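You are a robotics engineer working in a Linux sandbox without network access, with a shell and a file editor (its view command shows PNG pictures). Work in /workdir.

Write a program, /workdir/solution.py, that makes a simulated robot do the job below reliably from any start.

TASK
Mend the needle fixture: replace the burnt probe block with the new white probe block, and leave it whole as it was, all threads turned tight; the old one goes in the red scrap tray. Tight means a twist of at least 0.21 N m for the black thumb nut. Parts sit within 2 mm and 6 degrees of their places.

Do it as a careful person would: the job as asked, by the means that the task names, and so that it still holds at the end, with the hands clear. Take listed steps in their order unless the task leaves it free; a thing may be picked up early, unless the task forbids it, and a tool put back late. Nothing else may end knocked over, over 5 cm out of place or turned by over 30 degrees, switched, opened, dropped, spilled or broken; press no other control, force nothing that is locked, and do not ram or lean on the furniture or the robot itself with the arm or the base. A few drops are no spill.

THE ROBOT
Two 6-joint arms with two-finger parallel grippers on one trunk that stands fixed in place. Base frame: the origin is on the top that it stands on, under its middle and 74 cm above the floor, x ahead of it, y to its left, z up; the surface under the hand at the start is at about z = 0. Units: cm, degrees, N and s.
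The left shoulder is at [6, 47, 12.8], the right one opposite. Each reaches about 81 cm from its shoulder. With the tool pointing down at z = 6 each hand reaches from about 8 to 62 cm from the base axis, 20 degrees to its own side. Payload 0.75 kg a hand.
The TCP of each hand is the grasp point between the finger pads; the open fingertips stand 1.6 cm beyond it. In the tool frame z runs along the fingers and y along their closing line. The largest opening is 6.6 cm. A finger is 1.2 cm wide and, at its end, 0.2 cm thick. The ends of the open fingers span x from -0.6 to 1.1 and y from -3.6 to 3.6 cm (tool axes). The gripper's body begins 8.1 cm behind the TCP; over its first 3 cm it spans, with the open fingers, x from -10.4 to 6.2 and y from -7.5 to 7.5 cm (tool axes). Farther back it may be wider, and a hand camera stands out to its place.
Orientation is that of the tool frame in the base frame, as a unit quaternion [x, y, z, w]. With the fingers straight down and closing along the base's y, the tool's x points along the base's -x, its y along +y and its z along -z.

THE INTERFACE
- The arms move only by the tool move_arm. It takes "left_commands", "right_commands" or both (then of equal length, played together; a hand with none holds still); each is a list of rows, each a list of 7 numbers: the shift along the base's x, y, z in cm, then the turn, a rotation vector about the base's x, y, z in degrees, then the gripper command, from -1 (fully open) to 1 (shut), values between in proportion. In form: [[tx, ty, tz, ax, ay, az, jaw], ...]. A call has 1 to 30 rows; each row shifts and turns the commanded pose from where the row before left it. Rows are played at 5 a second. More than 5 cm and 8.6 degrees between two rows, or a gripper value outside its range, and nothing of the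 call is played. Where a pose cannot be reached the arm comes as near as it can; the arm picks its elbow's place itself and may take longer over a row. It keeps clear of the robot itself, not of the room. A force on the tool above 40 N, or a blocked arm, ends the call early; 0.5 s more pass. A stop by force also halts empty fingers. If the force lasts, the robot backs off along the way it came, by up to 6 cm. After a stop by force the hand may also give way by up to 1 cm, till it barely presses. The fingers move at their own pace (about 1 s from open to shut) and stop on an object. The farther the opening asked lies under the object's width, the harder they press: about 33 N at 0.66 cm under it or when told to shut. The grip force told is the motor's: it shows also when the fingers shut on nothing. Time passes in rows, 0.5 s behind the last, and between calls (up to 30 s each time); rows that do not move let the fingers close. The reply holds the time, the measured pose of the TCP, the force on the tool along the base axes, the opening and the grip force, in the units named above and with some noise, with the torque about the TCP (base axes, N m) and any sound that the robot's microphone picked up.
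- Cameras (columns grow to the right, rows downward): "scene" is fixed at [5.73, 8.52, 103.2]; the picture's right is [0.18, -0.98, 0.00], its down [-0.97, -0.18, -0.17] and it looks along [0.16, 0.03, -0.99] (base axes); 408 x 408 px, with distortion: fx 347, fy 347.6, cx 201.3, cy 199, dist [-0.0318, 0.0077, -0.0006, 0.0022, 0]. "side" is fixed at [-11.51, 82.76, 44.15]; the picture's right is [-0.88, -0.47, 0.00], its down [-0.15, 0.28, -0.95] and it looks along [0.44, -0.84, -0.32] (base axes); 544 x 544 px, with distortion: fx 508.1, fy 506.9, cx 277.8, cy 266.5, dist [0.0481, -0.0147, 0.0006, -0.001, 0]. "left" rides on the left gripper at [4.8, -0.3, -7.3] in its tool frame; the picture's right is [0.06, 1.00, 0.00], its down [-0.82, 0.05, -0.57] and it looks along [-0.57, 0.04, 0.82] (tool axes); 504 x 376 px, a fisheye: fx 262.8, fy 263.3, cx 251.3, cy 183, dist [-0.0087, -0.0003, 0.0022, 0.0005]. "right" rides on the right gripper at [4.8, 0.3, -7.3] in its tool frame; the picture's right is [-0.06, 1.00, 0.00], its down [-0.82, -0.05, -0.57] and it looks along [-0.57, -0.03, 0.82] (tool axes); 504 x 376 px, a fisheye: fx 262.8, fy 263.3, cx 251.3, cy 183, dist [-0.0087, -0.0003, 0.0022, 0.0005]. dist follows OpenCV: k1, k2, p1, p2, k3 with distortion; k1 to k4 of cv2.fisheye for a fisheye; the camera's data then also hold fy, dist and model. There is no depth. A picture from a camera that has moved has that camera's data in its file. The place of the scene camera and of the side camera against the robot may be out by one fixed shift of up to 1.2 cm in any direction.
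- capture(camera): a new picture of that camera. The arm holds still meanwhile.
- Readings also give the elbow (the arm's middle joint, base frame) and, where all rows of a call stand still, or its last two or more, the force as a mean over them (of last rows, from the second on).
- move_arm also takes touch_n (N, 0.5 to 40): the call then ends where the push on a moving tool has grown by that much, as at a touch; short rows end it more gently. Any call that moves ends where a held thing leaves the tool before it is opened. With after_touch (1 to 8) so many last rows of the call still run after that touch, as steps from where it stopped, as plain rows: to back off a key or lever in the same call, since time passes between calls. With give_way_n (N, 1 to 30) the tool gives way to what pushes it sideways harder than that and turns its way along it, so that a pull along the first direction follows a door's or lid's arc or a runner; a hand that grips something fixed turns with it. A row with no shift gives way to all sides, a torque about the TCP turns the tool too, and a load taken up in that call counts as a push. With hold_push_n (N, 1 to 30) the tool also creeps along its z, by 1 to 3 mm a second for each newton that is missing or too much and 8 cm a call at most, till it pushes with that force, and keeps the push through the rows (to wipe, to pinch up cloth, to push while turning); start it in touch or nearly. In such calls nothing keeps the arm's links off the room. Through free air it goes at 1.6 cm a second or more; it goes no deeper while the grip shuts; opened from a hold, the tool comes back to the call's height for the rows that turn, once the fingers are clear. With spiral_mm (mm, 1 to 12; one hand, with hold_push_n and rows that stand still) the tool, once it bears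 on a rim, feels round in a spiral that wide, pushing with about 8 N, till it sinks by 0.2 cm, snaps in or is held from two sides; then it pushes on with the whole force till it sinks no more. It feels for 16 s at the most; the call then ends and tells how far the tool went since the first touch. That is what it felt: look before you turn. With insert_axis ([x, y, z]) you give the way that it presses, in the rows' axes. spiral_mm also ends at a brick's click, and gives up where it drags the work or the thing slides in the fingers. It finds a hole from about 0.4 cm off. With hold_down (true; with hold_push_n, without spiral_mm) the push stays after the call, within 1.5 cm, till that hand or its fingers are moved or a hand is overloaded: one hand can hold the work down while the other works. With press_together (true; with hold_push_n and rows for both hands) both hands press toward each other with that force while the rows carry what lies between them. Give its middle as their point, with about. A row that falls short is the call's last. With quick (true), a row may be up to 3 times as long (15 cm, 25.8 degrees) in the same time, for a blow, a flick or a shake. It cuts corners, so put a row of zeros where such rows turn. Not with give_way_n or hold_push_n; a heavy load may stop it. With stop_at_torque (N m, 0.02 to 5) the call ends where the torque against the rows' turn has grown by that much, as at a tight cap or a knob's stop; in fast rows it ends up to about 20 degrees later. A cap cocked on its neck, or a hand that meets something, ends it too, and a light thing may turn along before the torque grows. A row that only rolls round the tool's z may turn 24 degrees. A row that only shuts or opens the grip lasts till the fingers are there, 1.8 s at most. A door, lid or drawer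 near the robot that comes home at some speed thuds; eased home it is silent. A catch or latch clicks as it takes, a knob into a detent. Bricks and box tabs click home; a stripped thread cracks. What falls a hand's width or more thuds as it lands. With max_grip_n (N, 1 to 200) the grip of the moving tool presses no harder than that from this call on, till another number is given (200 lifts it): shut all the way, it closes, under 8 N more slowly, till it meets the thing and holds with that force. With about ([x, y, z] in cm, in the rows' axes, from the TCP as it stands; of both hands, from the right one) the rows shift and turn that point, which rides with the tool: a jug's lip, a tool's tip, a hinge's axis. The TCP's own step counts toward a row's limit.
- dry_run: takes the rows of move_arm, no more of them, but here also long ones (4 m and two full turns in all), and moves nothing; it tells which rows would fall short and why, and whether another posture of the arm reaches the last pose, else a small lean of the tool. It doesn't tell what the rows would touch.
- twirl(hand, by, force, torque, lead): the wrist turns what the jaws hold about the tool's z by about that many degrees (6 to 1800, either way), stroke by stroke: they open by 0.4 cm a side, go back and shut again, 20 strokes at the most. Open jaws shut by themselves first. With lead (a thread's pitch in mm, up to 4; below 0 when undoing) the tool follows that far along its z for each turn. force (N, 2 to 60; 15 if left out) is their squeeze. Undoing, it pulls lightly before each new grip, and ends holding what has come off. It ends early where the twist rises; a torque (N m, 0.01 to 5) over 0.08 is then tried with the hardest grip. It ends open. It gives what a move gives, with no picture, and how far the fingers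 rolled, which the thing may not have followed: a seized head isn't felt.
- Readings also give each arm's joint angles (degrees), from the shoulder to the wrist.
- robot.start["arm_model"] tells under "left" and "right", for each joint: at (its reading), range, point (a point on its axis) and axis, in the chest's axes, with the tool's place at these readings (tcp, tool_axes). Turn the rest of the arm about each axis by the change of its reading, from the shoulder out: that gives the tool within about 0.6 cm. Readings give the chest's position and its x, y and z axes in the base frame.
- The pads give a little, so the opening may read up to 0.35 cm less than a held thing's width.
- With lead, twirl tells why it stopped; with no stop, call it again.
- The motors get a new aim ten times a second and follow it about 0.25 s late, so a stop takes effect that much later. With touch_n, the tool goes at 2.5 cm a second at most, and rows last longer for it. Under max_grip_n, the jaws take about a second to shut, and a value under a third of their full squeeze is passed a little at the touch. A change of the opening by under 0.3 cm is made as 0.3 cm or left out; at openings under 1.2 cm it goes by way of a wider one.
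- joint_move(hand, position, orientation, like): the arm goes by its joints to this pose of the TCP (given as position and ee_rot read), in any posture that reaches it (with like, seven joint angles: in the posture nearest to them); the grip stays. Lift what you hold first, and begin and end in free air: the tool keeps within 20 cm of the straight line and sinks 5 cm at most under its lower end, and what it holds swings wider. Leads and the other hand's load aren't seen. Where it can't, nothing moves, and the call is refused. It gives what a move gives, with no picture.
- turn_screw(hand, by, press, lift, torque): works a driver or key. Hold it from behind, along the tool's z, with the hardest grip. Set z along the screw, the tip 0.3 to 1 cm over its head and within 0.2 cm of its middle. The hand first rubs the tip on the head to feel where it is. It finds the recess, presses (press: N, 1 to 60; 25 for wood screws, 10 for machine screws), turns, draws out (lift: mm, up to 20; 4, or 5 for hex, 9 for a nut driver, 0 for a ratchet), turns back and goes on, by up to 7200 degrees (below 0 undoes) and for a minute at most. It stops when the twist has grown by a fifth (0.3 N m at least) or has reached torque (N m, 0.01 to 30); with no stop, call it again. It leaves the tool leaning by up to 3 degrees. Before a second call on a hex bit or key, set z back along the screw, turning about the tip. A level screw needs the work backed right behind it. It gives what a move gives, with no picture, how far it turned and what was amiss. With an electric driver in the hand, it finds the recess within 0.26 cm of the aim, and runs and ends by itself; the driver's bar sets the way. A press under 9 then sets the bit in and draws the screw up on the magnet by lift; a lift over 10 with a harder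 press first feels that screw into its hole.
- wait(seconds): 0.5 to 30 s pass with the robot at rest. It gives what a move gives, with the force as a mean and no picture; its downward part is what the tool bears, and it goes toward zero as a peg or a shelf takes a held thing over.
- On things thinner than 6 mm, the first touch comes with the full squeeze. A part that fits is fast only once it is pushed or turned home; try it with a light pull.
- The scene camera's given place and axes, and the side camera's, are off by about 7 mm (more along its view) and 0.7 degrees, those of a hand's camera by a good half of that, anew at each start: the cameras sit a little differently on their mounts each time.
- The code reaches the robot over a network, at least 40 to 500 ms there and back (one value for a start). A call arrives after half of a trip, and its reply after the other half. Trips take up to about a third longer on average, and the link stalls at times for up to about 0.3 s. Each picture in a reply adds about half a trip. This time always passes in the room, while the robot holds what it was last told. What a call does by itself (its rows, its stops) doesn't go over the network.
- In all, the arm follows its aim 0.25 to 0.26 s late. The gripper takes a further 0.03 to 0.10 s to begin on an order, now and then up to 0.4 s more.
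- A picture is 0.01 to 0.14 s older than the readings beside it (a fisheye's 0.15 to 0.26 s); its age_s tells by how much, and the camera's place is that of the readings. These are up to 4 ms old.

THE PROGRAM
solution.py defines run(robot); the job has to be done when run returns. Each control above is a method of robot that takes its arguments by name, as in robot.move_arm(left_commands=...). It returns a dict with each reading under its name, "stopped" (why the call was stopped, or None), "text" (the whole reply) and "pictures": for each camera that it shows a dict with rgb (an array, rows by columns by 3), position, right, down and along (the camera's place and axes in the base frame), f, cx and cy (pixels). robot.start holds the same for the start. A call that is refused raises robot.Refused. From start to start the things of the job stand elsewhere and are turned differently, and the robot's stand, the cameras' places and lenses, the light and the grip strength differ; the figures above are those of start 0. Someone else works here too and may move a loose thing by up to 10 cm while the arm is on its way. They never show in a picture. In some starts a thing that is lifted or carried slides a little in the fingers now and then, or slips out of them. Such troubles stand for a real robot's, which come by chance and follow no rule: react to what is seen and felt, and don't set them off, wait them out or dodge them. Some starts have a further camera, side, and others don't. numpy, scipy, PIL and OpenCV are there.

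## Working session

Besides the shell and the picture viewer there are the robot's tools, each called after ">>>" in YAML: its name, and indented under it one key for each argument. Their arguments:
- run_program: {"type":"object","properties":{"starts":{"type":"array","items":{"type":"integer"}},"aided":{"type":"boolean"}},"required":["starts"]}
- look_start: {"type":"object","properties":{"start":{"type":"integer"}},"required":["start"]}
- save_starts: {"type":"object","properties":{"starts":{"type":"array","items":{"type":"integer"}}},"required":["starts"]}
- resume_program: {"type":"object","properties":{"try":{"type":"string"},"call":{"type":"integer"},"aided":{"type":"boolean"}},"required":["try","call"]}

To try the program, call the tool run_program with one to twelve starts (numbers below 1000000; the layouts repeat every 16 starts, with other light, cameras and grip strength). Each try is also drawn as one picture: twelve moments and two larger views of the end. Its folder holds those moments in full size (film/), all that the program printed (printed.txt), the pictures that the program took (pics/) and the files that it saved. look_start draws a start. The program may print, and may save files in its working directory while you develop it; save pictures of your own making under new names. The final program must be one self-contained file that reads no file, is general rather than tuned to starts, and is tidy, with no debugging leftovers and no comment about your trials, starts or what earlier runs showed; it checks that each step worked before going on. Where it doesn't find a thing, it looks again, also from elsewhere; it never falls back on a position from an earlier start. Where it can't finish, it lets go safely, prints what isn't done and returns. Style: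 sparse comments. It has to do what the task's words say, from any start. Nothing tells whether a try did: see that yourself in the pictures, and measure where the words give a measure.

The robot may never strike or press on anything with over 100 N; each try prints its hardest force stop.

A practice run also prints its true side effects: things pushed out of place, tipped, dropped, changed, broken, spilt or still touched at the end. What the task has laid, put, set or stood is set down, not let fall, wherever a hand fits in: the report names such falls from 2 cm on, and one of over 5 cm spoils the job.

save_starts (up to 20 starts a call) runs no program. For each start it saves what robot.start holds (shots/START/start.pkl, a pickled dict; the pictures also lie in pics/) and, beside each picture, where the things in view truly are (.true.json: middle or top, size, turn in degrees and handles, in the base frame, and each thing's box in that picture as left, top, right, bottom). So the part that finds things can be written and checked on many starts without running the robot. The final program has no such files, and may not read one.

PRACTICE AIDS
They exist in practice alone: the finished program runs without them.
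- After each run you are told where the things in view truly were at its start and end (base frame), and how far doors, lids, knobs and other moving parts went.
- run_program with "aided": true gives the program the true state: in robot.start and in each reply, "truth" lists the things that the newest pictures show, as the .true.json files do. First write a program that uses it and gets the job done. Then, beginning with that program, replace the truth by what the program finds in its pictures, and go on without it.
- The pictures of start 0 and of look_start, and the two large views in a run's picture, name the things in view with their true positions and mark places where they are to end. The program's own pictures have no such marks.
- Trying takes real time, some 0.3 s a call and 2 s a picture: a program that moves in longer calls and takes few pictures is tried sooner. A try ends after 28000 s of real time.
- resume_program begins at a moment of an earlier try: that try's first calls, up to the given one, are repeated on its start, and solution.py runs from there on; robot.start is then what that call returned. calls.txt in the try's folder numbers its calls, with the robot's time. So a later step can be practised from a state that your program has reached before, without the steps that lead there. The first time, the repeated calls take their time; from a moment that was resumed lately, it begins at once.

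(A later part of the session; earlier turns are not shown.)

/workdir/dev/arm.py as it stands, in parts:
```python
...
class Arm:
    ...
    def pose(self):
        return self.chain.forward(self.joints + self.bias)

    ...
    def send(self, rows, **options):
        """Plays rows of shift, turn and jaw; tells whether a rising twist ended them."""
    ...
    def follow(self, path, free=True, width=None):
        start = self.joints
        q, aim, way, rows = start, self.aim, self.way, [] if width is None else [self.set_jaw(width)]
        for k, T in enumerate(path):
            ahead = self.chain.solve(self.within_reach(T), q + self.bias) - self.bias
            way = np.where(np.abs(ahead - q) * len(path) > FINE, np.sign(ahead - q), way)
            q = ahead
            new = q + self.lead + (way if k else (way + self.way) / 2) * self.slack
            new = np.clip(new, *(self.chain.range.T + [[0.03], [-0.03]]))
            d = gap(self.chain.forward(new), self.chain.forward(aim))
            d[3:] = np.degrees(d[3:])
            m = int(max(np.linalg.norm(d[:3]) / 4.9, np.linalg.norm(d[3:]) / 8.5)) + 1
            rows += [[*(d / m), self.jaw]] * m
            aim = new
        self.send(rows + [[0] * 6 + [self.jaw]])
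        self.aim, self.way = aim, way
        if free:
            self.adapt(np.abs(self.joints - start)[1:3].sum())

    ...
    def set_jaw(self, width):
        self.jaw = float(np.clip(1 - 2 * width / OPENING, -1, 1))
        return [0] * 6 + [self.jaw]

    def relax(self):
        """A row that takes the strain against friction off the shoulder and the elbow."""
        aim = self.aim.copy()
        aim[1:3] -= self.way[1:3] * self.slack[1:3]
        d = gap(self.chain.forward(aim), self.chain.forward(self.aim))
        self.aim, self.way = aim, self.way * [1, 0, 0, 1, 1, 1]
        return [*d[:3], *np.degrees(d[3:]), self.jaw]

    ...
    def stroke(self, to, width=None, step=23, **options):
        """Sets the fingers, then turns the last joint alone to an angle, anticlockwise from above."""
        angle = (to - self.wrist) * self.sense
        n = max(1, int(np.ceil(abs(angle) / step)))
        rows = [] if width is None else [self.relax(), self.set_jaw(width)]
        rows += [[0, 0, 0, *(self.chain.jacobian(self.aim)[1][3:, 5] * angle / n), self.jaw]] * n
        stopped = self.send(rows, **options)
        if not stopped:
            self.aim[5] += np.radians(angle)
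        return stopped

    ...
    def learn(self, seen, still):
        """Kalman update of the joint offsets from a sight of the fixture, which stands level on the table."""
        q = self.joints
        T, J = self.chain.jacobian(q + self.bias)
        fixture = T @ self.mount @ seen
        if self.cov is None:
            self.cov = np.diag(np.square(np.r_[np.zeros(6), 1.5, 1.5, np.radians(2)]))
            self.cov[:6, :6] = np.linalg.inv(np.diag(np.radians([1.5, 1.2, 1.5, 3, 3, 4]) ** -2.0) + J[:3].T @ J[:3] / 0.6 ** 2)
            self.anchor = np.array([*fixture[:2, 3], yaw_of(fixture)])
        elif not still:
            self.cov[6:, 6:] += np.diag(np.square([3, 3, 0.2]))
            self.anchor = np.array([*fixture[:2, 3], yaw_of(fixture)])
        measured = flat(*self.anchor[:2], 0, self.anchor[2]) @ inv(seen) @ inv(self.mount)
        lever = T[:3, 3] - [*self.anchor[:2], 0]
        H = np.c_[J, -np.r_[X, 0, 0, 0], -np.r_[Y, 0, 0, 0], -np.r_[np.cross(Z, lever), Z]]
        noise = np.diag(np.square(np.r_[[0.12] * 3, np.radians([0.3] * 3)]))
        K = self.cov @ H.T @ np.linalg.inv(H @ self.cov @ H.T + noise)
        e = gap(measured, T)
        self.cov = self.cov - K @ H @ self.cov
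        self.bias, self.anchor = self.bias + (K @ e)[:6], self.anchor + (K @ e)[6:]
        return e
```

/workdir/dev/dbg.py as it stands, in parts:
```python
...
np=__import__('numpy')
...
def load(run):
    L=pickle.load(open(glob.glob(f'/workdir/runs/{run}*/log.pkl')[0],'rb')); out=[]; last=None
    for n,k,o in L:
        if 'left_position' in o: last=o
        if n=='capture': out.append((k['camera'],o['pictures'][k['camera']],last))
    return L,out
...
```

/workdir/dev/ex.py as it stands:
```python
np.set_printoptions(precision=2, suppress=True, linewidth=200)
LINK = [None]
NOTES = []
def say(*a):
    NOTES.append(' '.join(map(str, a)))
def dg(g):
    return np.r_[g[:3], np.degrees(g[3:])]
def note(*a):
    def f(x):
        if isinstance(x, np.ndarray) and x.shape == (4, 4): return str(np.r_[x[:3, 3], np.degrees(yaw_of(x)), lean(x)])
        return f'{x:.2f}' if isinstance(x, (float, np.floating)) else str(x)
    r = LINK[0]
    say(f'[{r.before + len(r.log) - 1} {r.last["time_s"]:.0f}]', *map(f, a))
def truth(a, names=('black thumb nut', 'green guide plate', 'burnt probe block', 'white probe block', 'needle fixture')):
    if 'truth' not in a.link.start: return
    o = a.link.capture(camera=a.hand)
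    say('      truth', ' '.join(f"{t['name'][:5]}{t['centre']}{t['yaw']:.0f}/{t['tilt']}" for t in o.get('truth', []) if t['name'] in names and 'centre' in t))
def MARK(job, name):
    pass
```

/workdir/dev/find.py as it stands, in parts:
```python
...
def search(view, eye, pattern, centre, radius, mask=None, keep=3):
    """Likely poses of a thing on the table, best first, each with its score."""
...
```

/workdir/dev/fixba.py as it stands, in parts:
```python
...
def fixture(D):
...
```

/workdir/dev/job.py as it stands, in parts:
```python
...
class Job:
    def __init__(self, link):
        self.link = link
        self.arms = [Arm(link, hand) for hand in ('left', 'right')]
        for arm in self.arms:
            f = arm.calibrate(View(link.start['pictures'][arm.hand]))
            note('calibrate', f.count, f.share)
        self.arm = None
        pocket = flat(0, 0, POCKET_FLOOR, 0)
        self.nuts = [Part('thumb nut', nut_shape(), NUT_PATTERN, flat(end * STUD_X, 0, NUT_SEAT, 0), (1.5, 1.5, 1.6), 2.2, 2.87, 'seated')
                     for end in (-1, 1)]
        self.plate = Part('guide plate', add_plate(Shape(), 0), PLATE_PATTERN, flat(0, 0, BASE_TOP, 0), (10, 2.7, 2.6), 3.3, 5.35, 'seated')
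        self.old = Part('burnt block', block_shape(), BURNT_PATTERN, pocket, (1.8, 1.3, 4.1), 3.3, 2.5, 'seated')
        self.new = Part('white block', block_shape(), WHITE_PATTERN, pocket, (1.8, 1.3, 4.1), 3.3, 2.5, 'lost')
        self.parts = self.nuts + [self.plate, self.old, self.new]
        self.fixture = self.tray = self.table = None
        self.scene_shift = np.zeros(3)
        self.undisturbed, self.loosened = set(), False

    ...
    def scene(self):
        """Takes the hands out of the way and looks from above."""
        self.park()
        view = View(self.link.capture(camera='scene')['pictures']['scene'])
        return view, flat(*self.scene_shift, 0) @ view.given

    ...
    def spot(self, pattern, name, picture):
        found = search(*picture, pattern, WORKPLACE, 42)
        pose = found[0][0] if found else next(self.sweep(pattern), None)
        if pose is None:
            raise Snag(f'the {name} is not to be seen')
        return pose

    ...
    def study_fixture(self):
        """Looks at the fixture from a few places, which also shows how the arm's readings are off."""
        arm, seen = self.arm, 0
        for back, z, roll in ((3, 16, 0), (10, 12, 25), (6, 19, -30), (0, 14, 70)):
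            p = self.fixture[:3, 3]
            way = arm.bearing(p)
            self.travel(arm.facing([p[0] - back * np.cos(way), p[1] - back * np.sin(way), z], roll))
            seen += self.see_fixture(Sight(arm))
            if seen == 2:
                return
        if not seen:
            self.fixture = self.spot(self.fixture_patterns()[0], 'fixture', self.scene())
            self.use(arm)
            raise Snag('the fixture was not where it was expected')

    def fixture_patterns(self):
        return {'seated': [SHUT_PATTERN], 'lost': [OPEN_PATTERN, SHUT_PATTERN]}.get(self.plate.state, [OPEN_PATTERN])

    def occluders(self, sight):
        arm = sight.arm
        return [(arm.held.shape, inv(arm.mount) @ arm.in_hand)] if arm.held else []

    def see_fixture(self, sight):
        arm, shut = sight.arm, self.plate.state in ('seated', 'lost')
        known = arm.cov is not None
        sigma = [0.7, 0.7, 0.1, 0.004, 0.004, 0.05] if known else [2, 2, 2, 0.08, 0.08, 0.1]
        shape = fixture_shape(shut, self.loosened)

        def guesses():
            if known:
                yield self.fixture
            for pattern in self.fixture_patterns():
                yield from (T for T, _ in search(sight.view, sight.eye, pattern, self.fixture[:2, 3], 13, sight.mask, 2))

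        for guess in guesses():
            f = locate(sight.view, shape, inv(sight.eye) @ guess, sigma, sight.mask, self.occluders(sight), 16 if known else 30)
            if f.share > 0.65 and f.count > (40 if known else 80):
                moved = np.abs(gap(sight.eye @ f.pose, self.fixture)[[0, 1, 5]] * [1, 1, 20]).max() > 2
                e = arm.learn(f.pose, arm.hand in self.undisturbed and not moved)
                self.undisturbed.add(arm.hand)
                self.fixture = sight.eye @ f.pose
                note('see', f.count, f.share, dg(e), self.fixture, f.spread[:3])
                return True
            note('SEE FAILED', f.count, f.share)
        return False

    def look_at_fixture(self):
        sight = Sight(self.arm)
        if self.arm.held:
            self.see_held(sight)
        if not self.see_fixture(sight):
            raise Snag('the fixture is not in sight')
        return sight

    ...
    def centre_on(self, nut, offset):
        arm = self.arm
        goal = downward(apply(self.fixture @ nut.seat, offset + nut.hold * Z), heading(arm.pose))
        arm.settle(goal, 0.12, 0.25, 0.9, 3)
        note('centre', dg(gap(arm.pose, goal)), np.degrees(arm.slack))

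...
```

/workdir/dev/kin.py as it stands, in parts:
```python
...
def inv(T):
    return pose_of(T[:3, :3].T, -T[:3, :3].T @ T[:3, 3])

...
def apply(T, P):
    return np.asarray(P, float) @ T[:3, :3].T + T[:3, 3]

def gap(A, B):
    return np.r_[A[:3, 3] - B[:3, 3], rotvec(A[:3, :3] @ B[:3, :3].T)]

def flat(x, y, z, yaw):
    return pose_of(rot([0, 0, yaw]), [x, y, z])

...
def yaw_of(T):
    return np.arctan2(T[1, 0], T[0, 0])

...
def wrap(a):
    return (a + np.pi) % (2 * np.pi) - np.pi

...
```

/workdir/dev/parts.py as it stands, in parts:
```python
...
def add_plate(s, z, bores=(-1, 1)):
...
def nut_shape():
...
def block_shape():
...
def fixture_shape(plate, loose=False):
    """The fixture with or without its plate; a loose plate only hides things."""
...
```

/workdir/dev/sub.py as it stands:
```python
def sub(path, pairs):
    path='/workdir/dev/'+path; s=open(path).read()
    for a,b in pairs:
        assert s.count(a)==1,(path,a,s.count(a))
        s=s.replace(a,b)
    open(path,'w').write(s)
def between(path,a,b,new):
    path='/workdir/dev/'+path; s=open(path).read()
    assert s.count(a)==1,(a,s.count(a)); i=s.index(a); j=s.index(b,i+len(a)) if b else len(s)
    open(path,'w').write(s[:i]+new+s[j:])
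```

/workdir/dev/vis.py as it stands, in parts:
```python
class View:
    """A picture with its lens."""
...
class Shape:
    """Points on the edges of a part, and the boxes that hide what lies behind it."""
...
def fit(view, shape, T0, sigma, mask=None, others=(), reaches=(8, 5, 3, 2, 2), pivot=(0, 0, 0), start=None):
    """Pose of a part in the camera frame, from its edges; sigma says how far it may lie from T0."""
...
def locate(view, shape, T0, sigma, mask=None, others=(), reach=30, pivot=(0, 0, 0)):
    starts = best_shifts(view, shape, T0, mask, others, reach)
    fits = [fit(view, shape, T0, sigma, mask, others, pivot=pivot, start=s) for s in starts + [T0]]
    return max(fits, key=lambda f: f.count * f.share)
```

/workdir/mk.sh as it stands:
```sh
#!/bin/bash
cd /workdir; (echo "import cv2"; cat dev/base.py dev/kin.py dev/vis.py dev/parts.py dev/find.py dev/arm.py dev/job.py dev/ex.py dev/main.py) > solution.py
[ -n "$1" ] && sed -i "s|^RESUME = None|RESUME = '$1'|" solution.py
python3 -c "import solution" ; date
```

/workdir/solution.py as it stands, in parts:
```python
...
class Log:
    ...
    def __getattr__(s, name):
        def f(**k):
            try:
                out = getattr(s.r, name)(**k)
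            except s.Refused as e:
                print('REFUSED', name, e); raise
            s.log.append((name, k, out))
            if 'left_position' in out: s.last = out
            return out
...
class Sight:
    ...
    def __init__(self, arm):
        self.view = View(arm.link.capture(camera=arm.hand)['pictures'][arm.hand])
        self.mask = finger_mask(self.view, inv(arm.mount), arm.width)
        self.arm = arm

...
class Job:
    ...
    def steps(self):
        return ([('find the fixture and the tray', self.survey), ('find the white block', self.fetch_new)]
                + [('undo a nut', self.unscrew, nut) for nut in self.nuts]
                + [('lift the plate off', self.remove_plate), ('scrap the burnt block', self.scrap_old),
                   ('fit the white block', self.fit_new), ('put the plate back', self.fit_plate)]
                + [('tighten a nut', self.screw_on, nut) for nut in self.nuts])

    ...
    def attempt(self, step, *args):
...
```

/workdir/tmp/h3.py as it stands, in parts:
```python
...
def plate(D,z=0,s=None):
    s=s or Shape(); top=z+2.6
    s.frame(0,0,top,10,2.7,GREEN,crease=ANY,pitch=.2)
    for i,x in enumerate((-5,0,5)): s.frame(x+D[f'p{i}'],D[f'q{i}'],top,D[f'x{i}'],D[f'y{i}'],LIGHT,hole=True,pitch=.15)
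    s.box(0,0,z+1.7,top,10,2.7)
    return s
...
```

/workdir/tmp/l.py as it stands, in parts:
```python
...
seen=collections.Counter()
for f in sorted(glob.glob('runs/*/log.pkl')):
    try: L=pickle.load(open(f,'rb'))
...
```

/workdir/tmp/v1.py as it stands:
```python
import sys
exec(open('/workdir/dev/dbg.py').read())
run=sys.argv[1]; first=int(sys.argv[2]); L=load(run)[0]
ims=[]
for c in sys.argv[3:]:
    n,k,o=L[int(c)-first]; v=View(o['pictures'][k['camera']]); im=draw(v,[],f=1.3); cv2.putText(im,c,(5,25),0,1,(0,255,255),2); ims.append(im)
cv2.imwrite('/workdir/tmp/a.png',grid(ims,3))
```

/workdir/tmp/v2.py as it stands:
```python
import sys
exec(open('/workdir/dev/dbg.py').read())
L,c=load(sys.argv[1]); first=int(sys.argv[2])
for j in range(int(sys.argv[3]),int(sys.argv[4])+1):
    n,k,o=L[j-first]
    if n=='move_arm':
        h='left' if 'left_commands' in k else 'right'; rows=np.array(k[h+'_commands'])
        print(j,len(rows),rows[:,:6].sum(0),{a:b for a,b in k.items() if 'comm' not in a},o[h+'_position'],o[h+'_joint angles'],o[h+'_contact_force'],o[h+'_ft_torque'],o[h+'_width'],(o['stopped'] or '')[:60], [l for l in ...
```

```bash
cd /workdir; python3 tmp/v2.py 022_start64 0 308 320 | cut -c1-300; grep -h -B4 "turned True" runs/02[12]*/notes.txt runs/021*/printed.txt | grep "turned True" | sed 's/.*\] //' | awk '{printf "%s(%s) ", $3, $1}'; python3 tmp/v1.py 022_start71 0 95; cp tmp/a.png tmp/b.png;  python3 tmp/v1.py 022_start67 0 46 52 58; python3 -c "
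import cv2,numpy as np
a,b=cv2.imread('/workdir/tmp/a.png'),cv2.imread('/workdir/tmp/b.png'); w=a.shape[1]//3
cv2.imwrite('/workdir/tmp/a.png',np.vstack([a[:,:2*w],np.hstack([a[:,2*w:],b[:,:w]])]))"
```

```text
308 3 [-0.32  0.26 -2.16  1.38  1.7  -0.94] {} [27.36, 29.35, 7.73] [41.5, -7.8, 0.0, 129.2, -3.1, 57.8, 159.3] [1.1, -0.2, 2.3] [0.13, 0.09, 0.03] 4.13  []
309 30 [   0.22   -0.2     0.56   14.23    2.02 -278.78] {'max_grip_n': 200, 'stop_at_torque': 0.12} [27.26, 29.32, 7.62] [41.6, -7.6, 0.0, 129.3, -3.0, 57.8, -119.3] [-2.6, 4.0, -3.0] [-0.35, -0.15, 0.05] 2.89  []
310 4 [  0.     0.     0.     2.14   0.41 -39.83] {'max_grip_n': 200, 'stop_at_torque': 0.12} [27.28, 29.38, 7.63] [41.6, -7.6, 0.0, 129.3, -3.1, 57.9, -159.5] [-1.1, 1.7, -4.0] [-0.07, -0.1, 0.02] 2.89  []
312 4 [ 0.04 -0.03  1.53 -0.58 -0.83  0.19] {} [27.38, 29.35, 8.83] [41.6, -9.1, 0.0, 128.1, -3.2, 59.9, -159.6] [0.3, 0.1, -2.9] [-0.1, -0.08, -0.03] 4.08  []
313 14 [  0.     0.     0.   -21.78  -0.16 319.04] {} [27.42, 29.25, 8.96] [41.5, -9.2, 0.0, 127.9, -3.0, 60.1, 159.6] [0.8, 0.0, -1.5] [0.09, 0.1, 0.01] 4.08  []
315 3 [-0.35  0.22 -2.21  1.28  1.64 -0.57] {} [27.28, 29.34, 7.57] [41.6, -7.8, 0.0, 129.7, -3.0, 57.3, 159.8] [-0.4, -0.1, 2.0] [0.03, 0.1, 0.0] 4.08  []
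316 30 [   0.21   -0.18    0.54   14.45    1.69 -279.17] {'max_grip_n': 200, 'stop_at_torque': 0.12} [27.03, 29.82, 7.58] [41.0, -7.8, 0.0, 129.6, -2.9, 58.7, 6.9] [-0.3, 0.3, 3.2] [0.02, -0.04, -0.05] 0.0 stopped in row 18 (left hand): the held thing left the tool; []
318 2 [0. 0. 0. 0. 0. 0.] {} [27.04, 29.85, 7.59] [41.1, -7.8, 0.0, 129.6, -3.1, 58.7, 7.5] [-1.0, 0.0, -0.2] [-0.09, -0.09, -0.01] 4.0  []
319 6 [ 0.5  -0.26  4.88 -1.86 -2.76  0.71] {} [27.43, 29.67, 11.61] [41.2, -12.2, 0.0, 125.5, -3.3, 65.3, 8.1] [0.4, -0.1, -3.2] [-0.08, -0.08, -0.02] 4.0  []
320 2 [0. 0. 0. 0. 0. 0.] {} [27.46, 29.65, 11.66] [41.2, -12.2, 0.0, 125.4, -3.4, 65.3, 8.1] [0.0, 0.0, -1.6] [-0.09, -0.05, -0.04] 4.0  []
135.14(-0.03) 143.68(-0.03) -97.16(-0.17) 157.08(-0.03) -117.80(-0.01) 150.24(-0.06) -102.76(-0.20) 105.44(-0.03) 91.43(-0.02) 140.32(-0.01) 94.27(-0.04) -100.54(-0.16) -75.34(-0.01) 124.49(-0.01) -101.38(-0.15) 159.07(-0.06) -98.09(-0.18) -65.64(0.02) -86.21(0.00) 107.36(-0.04) 124.22(0.00) -104.61(-0.20) 91.67(-0.01) 112.04(-0.04) 138.71(-0.01) 158.15(-0.01) -90.25(-0.21) -75.66(-0.04) -115.30(-0.03) -118.94(-0.03) -101.03(-0.03) -130.25(-0.02) -121.11(-0.03) 97.48(-0.21) -134.62(-0.34) 91.48(-0.07) -133.85(-0.03) 156.33(-0.04) -125.41(-0.02) -107.29(-0.01) 103.72(-0.21) -89.91(-0.03) -53.54(-0.03) -151.15(-0.26) 65.43(0.00) -80.05(-0.03) -138.43(-0.04) -123.61(-0.04) 101.61(-0.18) 128.93(-0.04) -154.17(-0.36) 102.29(-0.02) -113.94(-0.07) -103.31(-0.03) -95.52(-0.02) -114.36(-0.04) -115.48(-0.04) 103.52(-0.20) 95.93(-0.04) -97.23(-0.16) -67.37(-0.05) -124.95(-0.05) 94.61(-0.19) -32.28(-0.07) -44.52(0.00) -105.84(-0.18) -57.99(-0.04) -98.46(-0.18) -98.50(-0.14) -96.81(-0.11) -92.78(-0.16) -90.43(-0.18) -98.42(-0.21) -93.52(-0.15) -102.83(-0.14) -104.30(-0.14) -96.10(-0.15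) -98.34(-0.16) -94.13(-0.17) 97.41(-0.15) -93.48(-0.15) 101.03(-0.17) -90.45(-0.15) 104.64(-0.15) -104.40(-0.14) 90.23(-0.13) -95.04(-0.12) -101.36(-0.12) -98.88(-0.17) -107.21(-0.15) 
```

View /workdir/tmp/a.png

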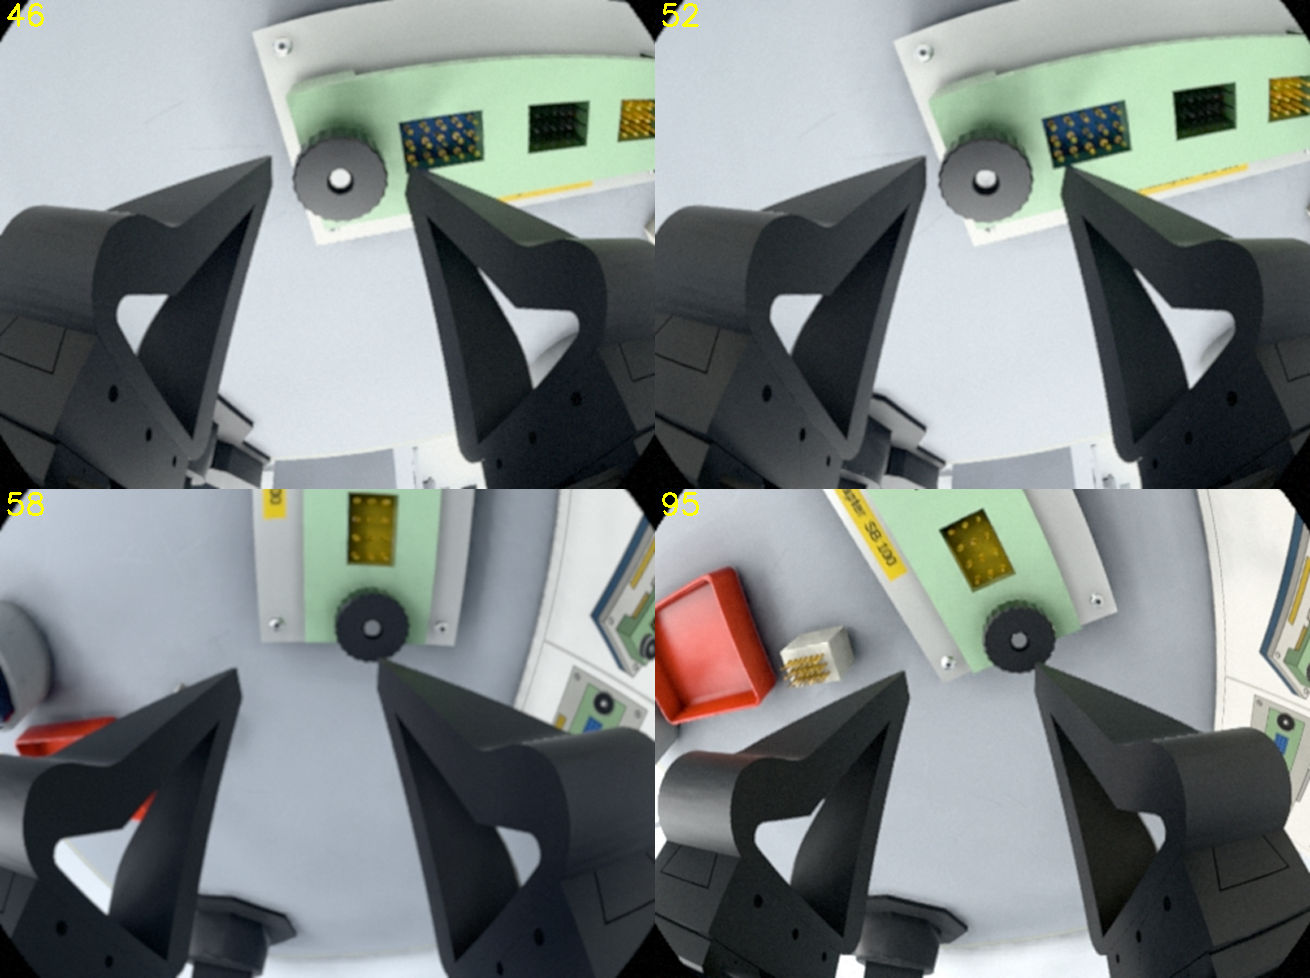

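```bash
cd /workdir; cat > dev/rp.py <<'E'
# replay a run through its own solution.py, spying on a Job method
import sys, glob, pickle, io, contextlib, numpy as np
class Done(Exception): pass
class Rep:
    before=0
    class Refused(Exception): pass
    def __init__(s,L): s.L=L; s.start=s.last=L[0][2]; s.log=[0]
    def __getattr__(s,name):
        if name.startswith('__'): raise AttributeError(name)
        def f(**k):
            if len(s.log)>=len(s.L): raise Done
            n,k0,o=s.L[len(s.log)]; assert n==name,(n,name,len(s.log))
            s.log.append(0)
            if 'left_position' in o: s.last=o
            return o
        return f
def replay(run,hook):
    d=glob.glob(f'/workdir/runs/{run}')[0]; G={}
    exec(open(d+'/solution.py').read(),G)
    L=pickle.load(open(d+'/log.pkl','rb')); r=G['LINK'][0]=Rep(L); job=G['Job'](r); hook(job,r,G)
    with contextlib.redirect_stdout(io.StringIO()):
        try:
            for name,step,*a in job.steps():
                if not job.attempt(step,*a): break
        except Done: pass
    return job
E
cat > tmp/col.py <<'E'
exec(open('/workdir/dev/rp.py').read())
for run in sys.argv[1:]:
    out=[]
    def hook(job,r,G):
        orig=job.see_fixture
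        def spy(sight):
            c=len(r.log)-1; a=sight.arm
            d=dict(run=run,call=c,pic=r.L[c][2]['pictures'][a.hand],m=sight.mask,eye=sight.eye,prior=job.fixture,plate=job.plate.state,loose=job.loosened,known=a.cov is not None,
                   held=(a.held.name,G['inv'](a.mount)@a.in_hand) if a.held else None,hand=a.pose,truth=r.L[c][2].get('truth'))
            d['ok']=orig(sight); d['seen']=G['inv'](sight.eye)@job.fixture; out.append(d); return d['ok']
        job.see_fixture=spy
    replay(run,hook); pickle.dump(out,open(f'/workdir/tmp/fx_{run}.pkl','wb')); print(run,len(out))
E
(python3 tmp/col.py 022_start67 022_start64 022_start62 022_start68 &  python3 tmp/col.py 022_start71 022_start60 022_start61 022_start63; wait)
```

```text
022_start71 32
022_start60 54
022_start61 61
022_start63 54
022_start67 29
022_start64 61
022_start62 57
022_start68 55
```

```bash
cd /workdir; cat > tmp/t2.py <<'E'
exec(open('/workdir/dev/dbg.py').read())
for f in ('parts','find'): exec(open(f'/workdir/dev/{f}.py').read())
import time
rng=np.random.default_rng(0)
SH={'thumb nut':nut_shape(),'guide plate':add_plate(Shape(),0),'burnt block':block_shape(),'white block':block_shape()}
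def old(v,d,prior,oth):
    return locate(v,fixture_shape(d['plate'] in('seated','lost'),d['loose']),inv(d['eye'])@prior,[0.7,0.7,0.1,0.004,0.004,0.05],d['m'],oth,16)
def new(v,d,prior,oth):
    shut=d['plate'] in('seated','lost'); sigma=[0.7,0.7,0.1,0.004,0.004,0.05]; shape=fixture_shape(shut,d['loose']); fits=[]
    hand=flat(*d['hand'][:2,3],0,0)
    for turn in (0,.08,-.08,.16,-.16):
        T=inv(d['eye'])@hand@flat(0,0,0,turn)@inv(hand)@prior
        f=locate(v,fixture_shape(shut),T,sigma,d['m'],oth,22)
        if shut and d['loose']:
            f=fit(v,shape,T,sigma,d['m'],oth,(5,3,2,2),start=f.pose)
        fits.append(f)
        if f.share>.85: break
    return max(fits,key=lambda f:f.count*f.share)
res={'old':[], 'new':[]}
for fn in sorted(glob.glob('/workdir/tmp/fx_*.pkl'))[int(sys.argv[1])::2]:
    D=pickle.load(open(fn,'rb'))
    for d in D[4::2]:
        tr=[t for t in d['truth'] if t['name']=='needle fixture']
        ref=d['eye']@d['seen']
        if not d['ok'] or not d['known'] or not tr or abs(wrap(yaw_of(ref)-np.radians(tr[0]['yaw'])))>.25: continue
        v=View(d['pic']); oth=[(SH[d['held'][0]],d['held'][1])] if d['held'] else []
        hand=flat(*d['hand'][:2,3],0,0)
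        prior=hand@flat(*rng.normal(0,.4,2),0,rng.normal(0,.08))@inv(hand)@ref
        for name,fun in (('old',old),('new',new)):
            t=time.time(); f=fun(v,d,prior,oth); t=time.time()-t
            P=d['eye']@f.pose; q=apply(inv(ref),d['hand'][:3,3])*[1,1,0]; e=np.linalg.norm(apply(P,q)-apply(ref,q))
            res[name].append((f.share,e,t))
            if name=='new' and (e>.15 or f.share<.7): print(d['run'],d['call'],d['plate'],f.count,round(f.share,2),round(e,2),f.spread[:2])
for k,r in res.items():
    r=np.array(r); print(k,len(r),'fail',(r[:,0]<.65).sum(),'wrong',((r[:,0]>=.65)&(r[:,1]>.15)).sum(),'time',r[:,2].mean())
E
python3 tmp/t2.py 0 & python3 tmp/t2.py 1; wait
```

```text
old 63 fail 17 wrong 0 time 0.1106878159538148
new 63 fail 0 wrong 0 time 0.2638612853156196
022_start60 79 seated 135 0.88 0.46 [0.02 0.02]
022_start68 105 seated 79 1.0 0.2 [0.04 0.02]
old 99 fail 24 wrong 4 time 0.10390855808450718
new 99 fail 0 wrong 2 time 0.24879420164859656
```

```bash
cd /workdir; grep "^\[79 \|^\[77 \|^\[81 \|^\[82 " runs/022_start60/notes.txt | cut -c1-150;  grep "^\[105 " runs/022_start68/notes.txt | cut -c1-150
cat > tmp/ed.py <<'E'
exec(open('/workdir/dev/sub.py').read())
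between('job.py',"    def see_fixture(self, sight):","    def look_at_fixture(self):",'''    def alike(self, T):
        """The fixture looks much the same turned half round; this picks the way it is known to stand."""
        return min((T, T @ flat(0, 0, 0, np.pi)), key=lambda T: abs(wrap(yaw_of(T) - yaw_of(self.fixture))))

    def see_fixture(self, sight):
        arm, shut = sight.arm, self.plate.state in ('seated', 'lost')
        known, others = arm.cov is not None, self.occluders(sight)
        sigma = [0.7, 0.7, 0.1, 0.004, 0.004, 0.05] if known else [2, 2, 2, 0.08, 0.08, 0.1]

        def guesses():
            hand = flat(*arm.pose[:2, 3], 0, 0)
            for play in (0, 0.08, -0.08) if known else ():
                yield hand @ flat(0, 0, 0, play) @ inv(hand) @ self.fixture
            for pattern in self.fixture_patterns():
                for T, _ in search(sight.view, sight.eye, pattern, self.fixture[:2, 3], 13, sight.mask, 2):
                    yield self.alike(T)

        fits = []
        for guess in guesses():
            T = inv(sight.eye) @ guess
            shape = fixture_shape(shut, self.plate.state == 'lost')
            f = locate(sight.view, shape, T, sigma, sight.mask, others, 22 if known else 30)
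            if shut and self.loosened:
                f = fit(sight.view, fixture_shape(shut, True), T, sigma, sight.mask, others, (5, 3, 2, 2), start=f.pose)
            if f.share > 0.65 and f.count > (40 if known else 80):
                fits.append(f)
                if f.share > 0.8:
                    break
            note('SEE POOR', f.count, f.share)
        if fits:
            f = max(fits, key=lambda f: f.count * f.share)
            e = arm.learn(f.pose, arm.hand in self.undisturbed)
            self.undisturbed.add(arm.hand)
            self.fixture = sight.eye @ f.pose
            note('see', f.count, f.share, dg(e), self.fixture, f.spread[:3])
        return bool(fits)

''')
sub('job.py',[("self.fixture = self.spot(self.fixture_patterns()[0], 'fixture', self.scene())","self.fixture = self.alike(self.spot(self.fixture_patterns()[0], 'fixture', self.scene()))"),
("""        note('centre',""","""        arm.relax()
        note('centre',""")])
sub('arm.py',[("[self.relax(), self.set_jaw(width)]","[self.set_jaw(width)]"),
('"""A row that takes the strain','"""Takes the strain'),
("        return [*d[:3], *np.degrees(d[3:]), self.jaw]","        self.send([[*d[:3], *np.degrees(d[3:]), self.jaw]])"),
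("        elif not still:","        elif not still or np.abs(gap(fixture, flat(*self.anchor[:2], 0, self.anchor[2]))[[0, 1, 5]] * [1, 1, 20]).max() > 2:"),
])
E
python3 tmp/ed.py && ./mk.sh
```

```text
[79 157] see 139 0.88 [-0.02  0.22 -0.02 -0.01 -0.05  0.05] [ 37.93  10.35   0.02 -80.59   0.05] [0.02 0.02 0.03]
[79 157] seated 62 0.91 [-0.47  0.03  0.05 -0.    0.    0.  ]
[82 161] centre [-0.06  0.02  0.42 -0.16 -0.26  0.02] [0.11 1.08 0.39 0.08 0.13 0.18]
[105 228] see 58 0.75 [ 0.01  0.01  0.03 -0.05  0.04  0.  ] [ 33.81   6.14  -0.02 -93.41   0.05] [0.07 0.05 0.06]
[105 228] seated 54 0.79 [ 0.16  0.07 -0.05 -0.    0.   -0.  ]
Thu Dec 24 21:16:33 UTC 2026
```

```bash
cd /workdir; sed -i "s/(10, 2.7, 2.6), 3.3, 5.35/(10, 2.7, 2.6), 2.8, 5.35/" dev/job.py; ./mk.sh
```

```text
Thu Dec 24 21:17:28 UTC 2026
```

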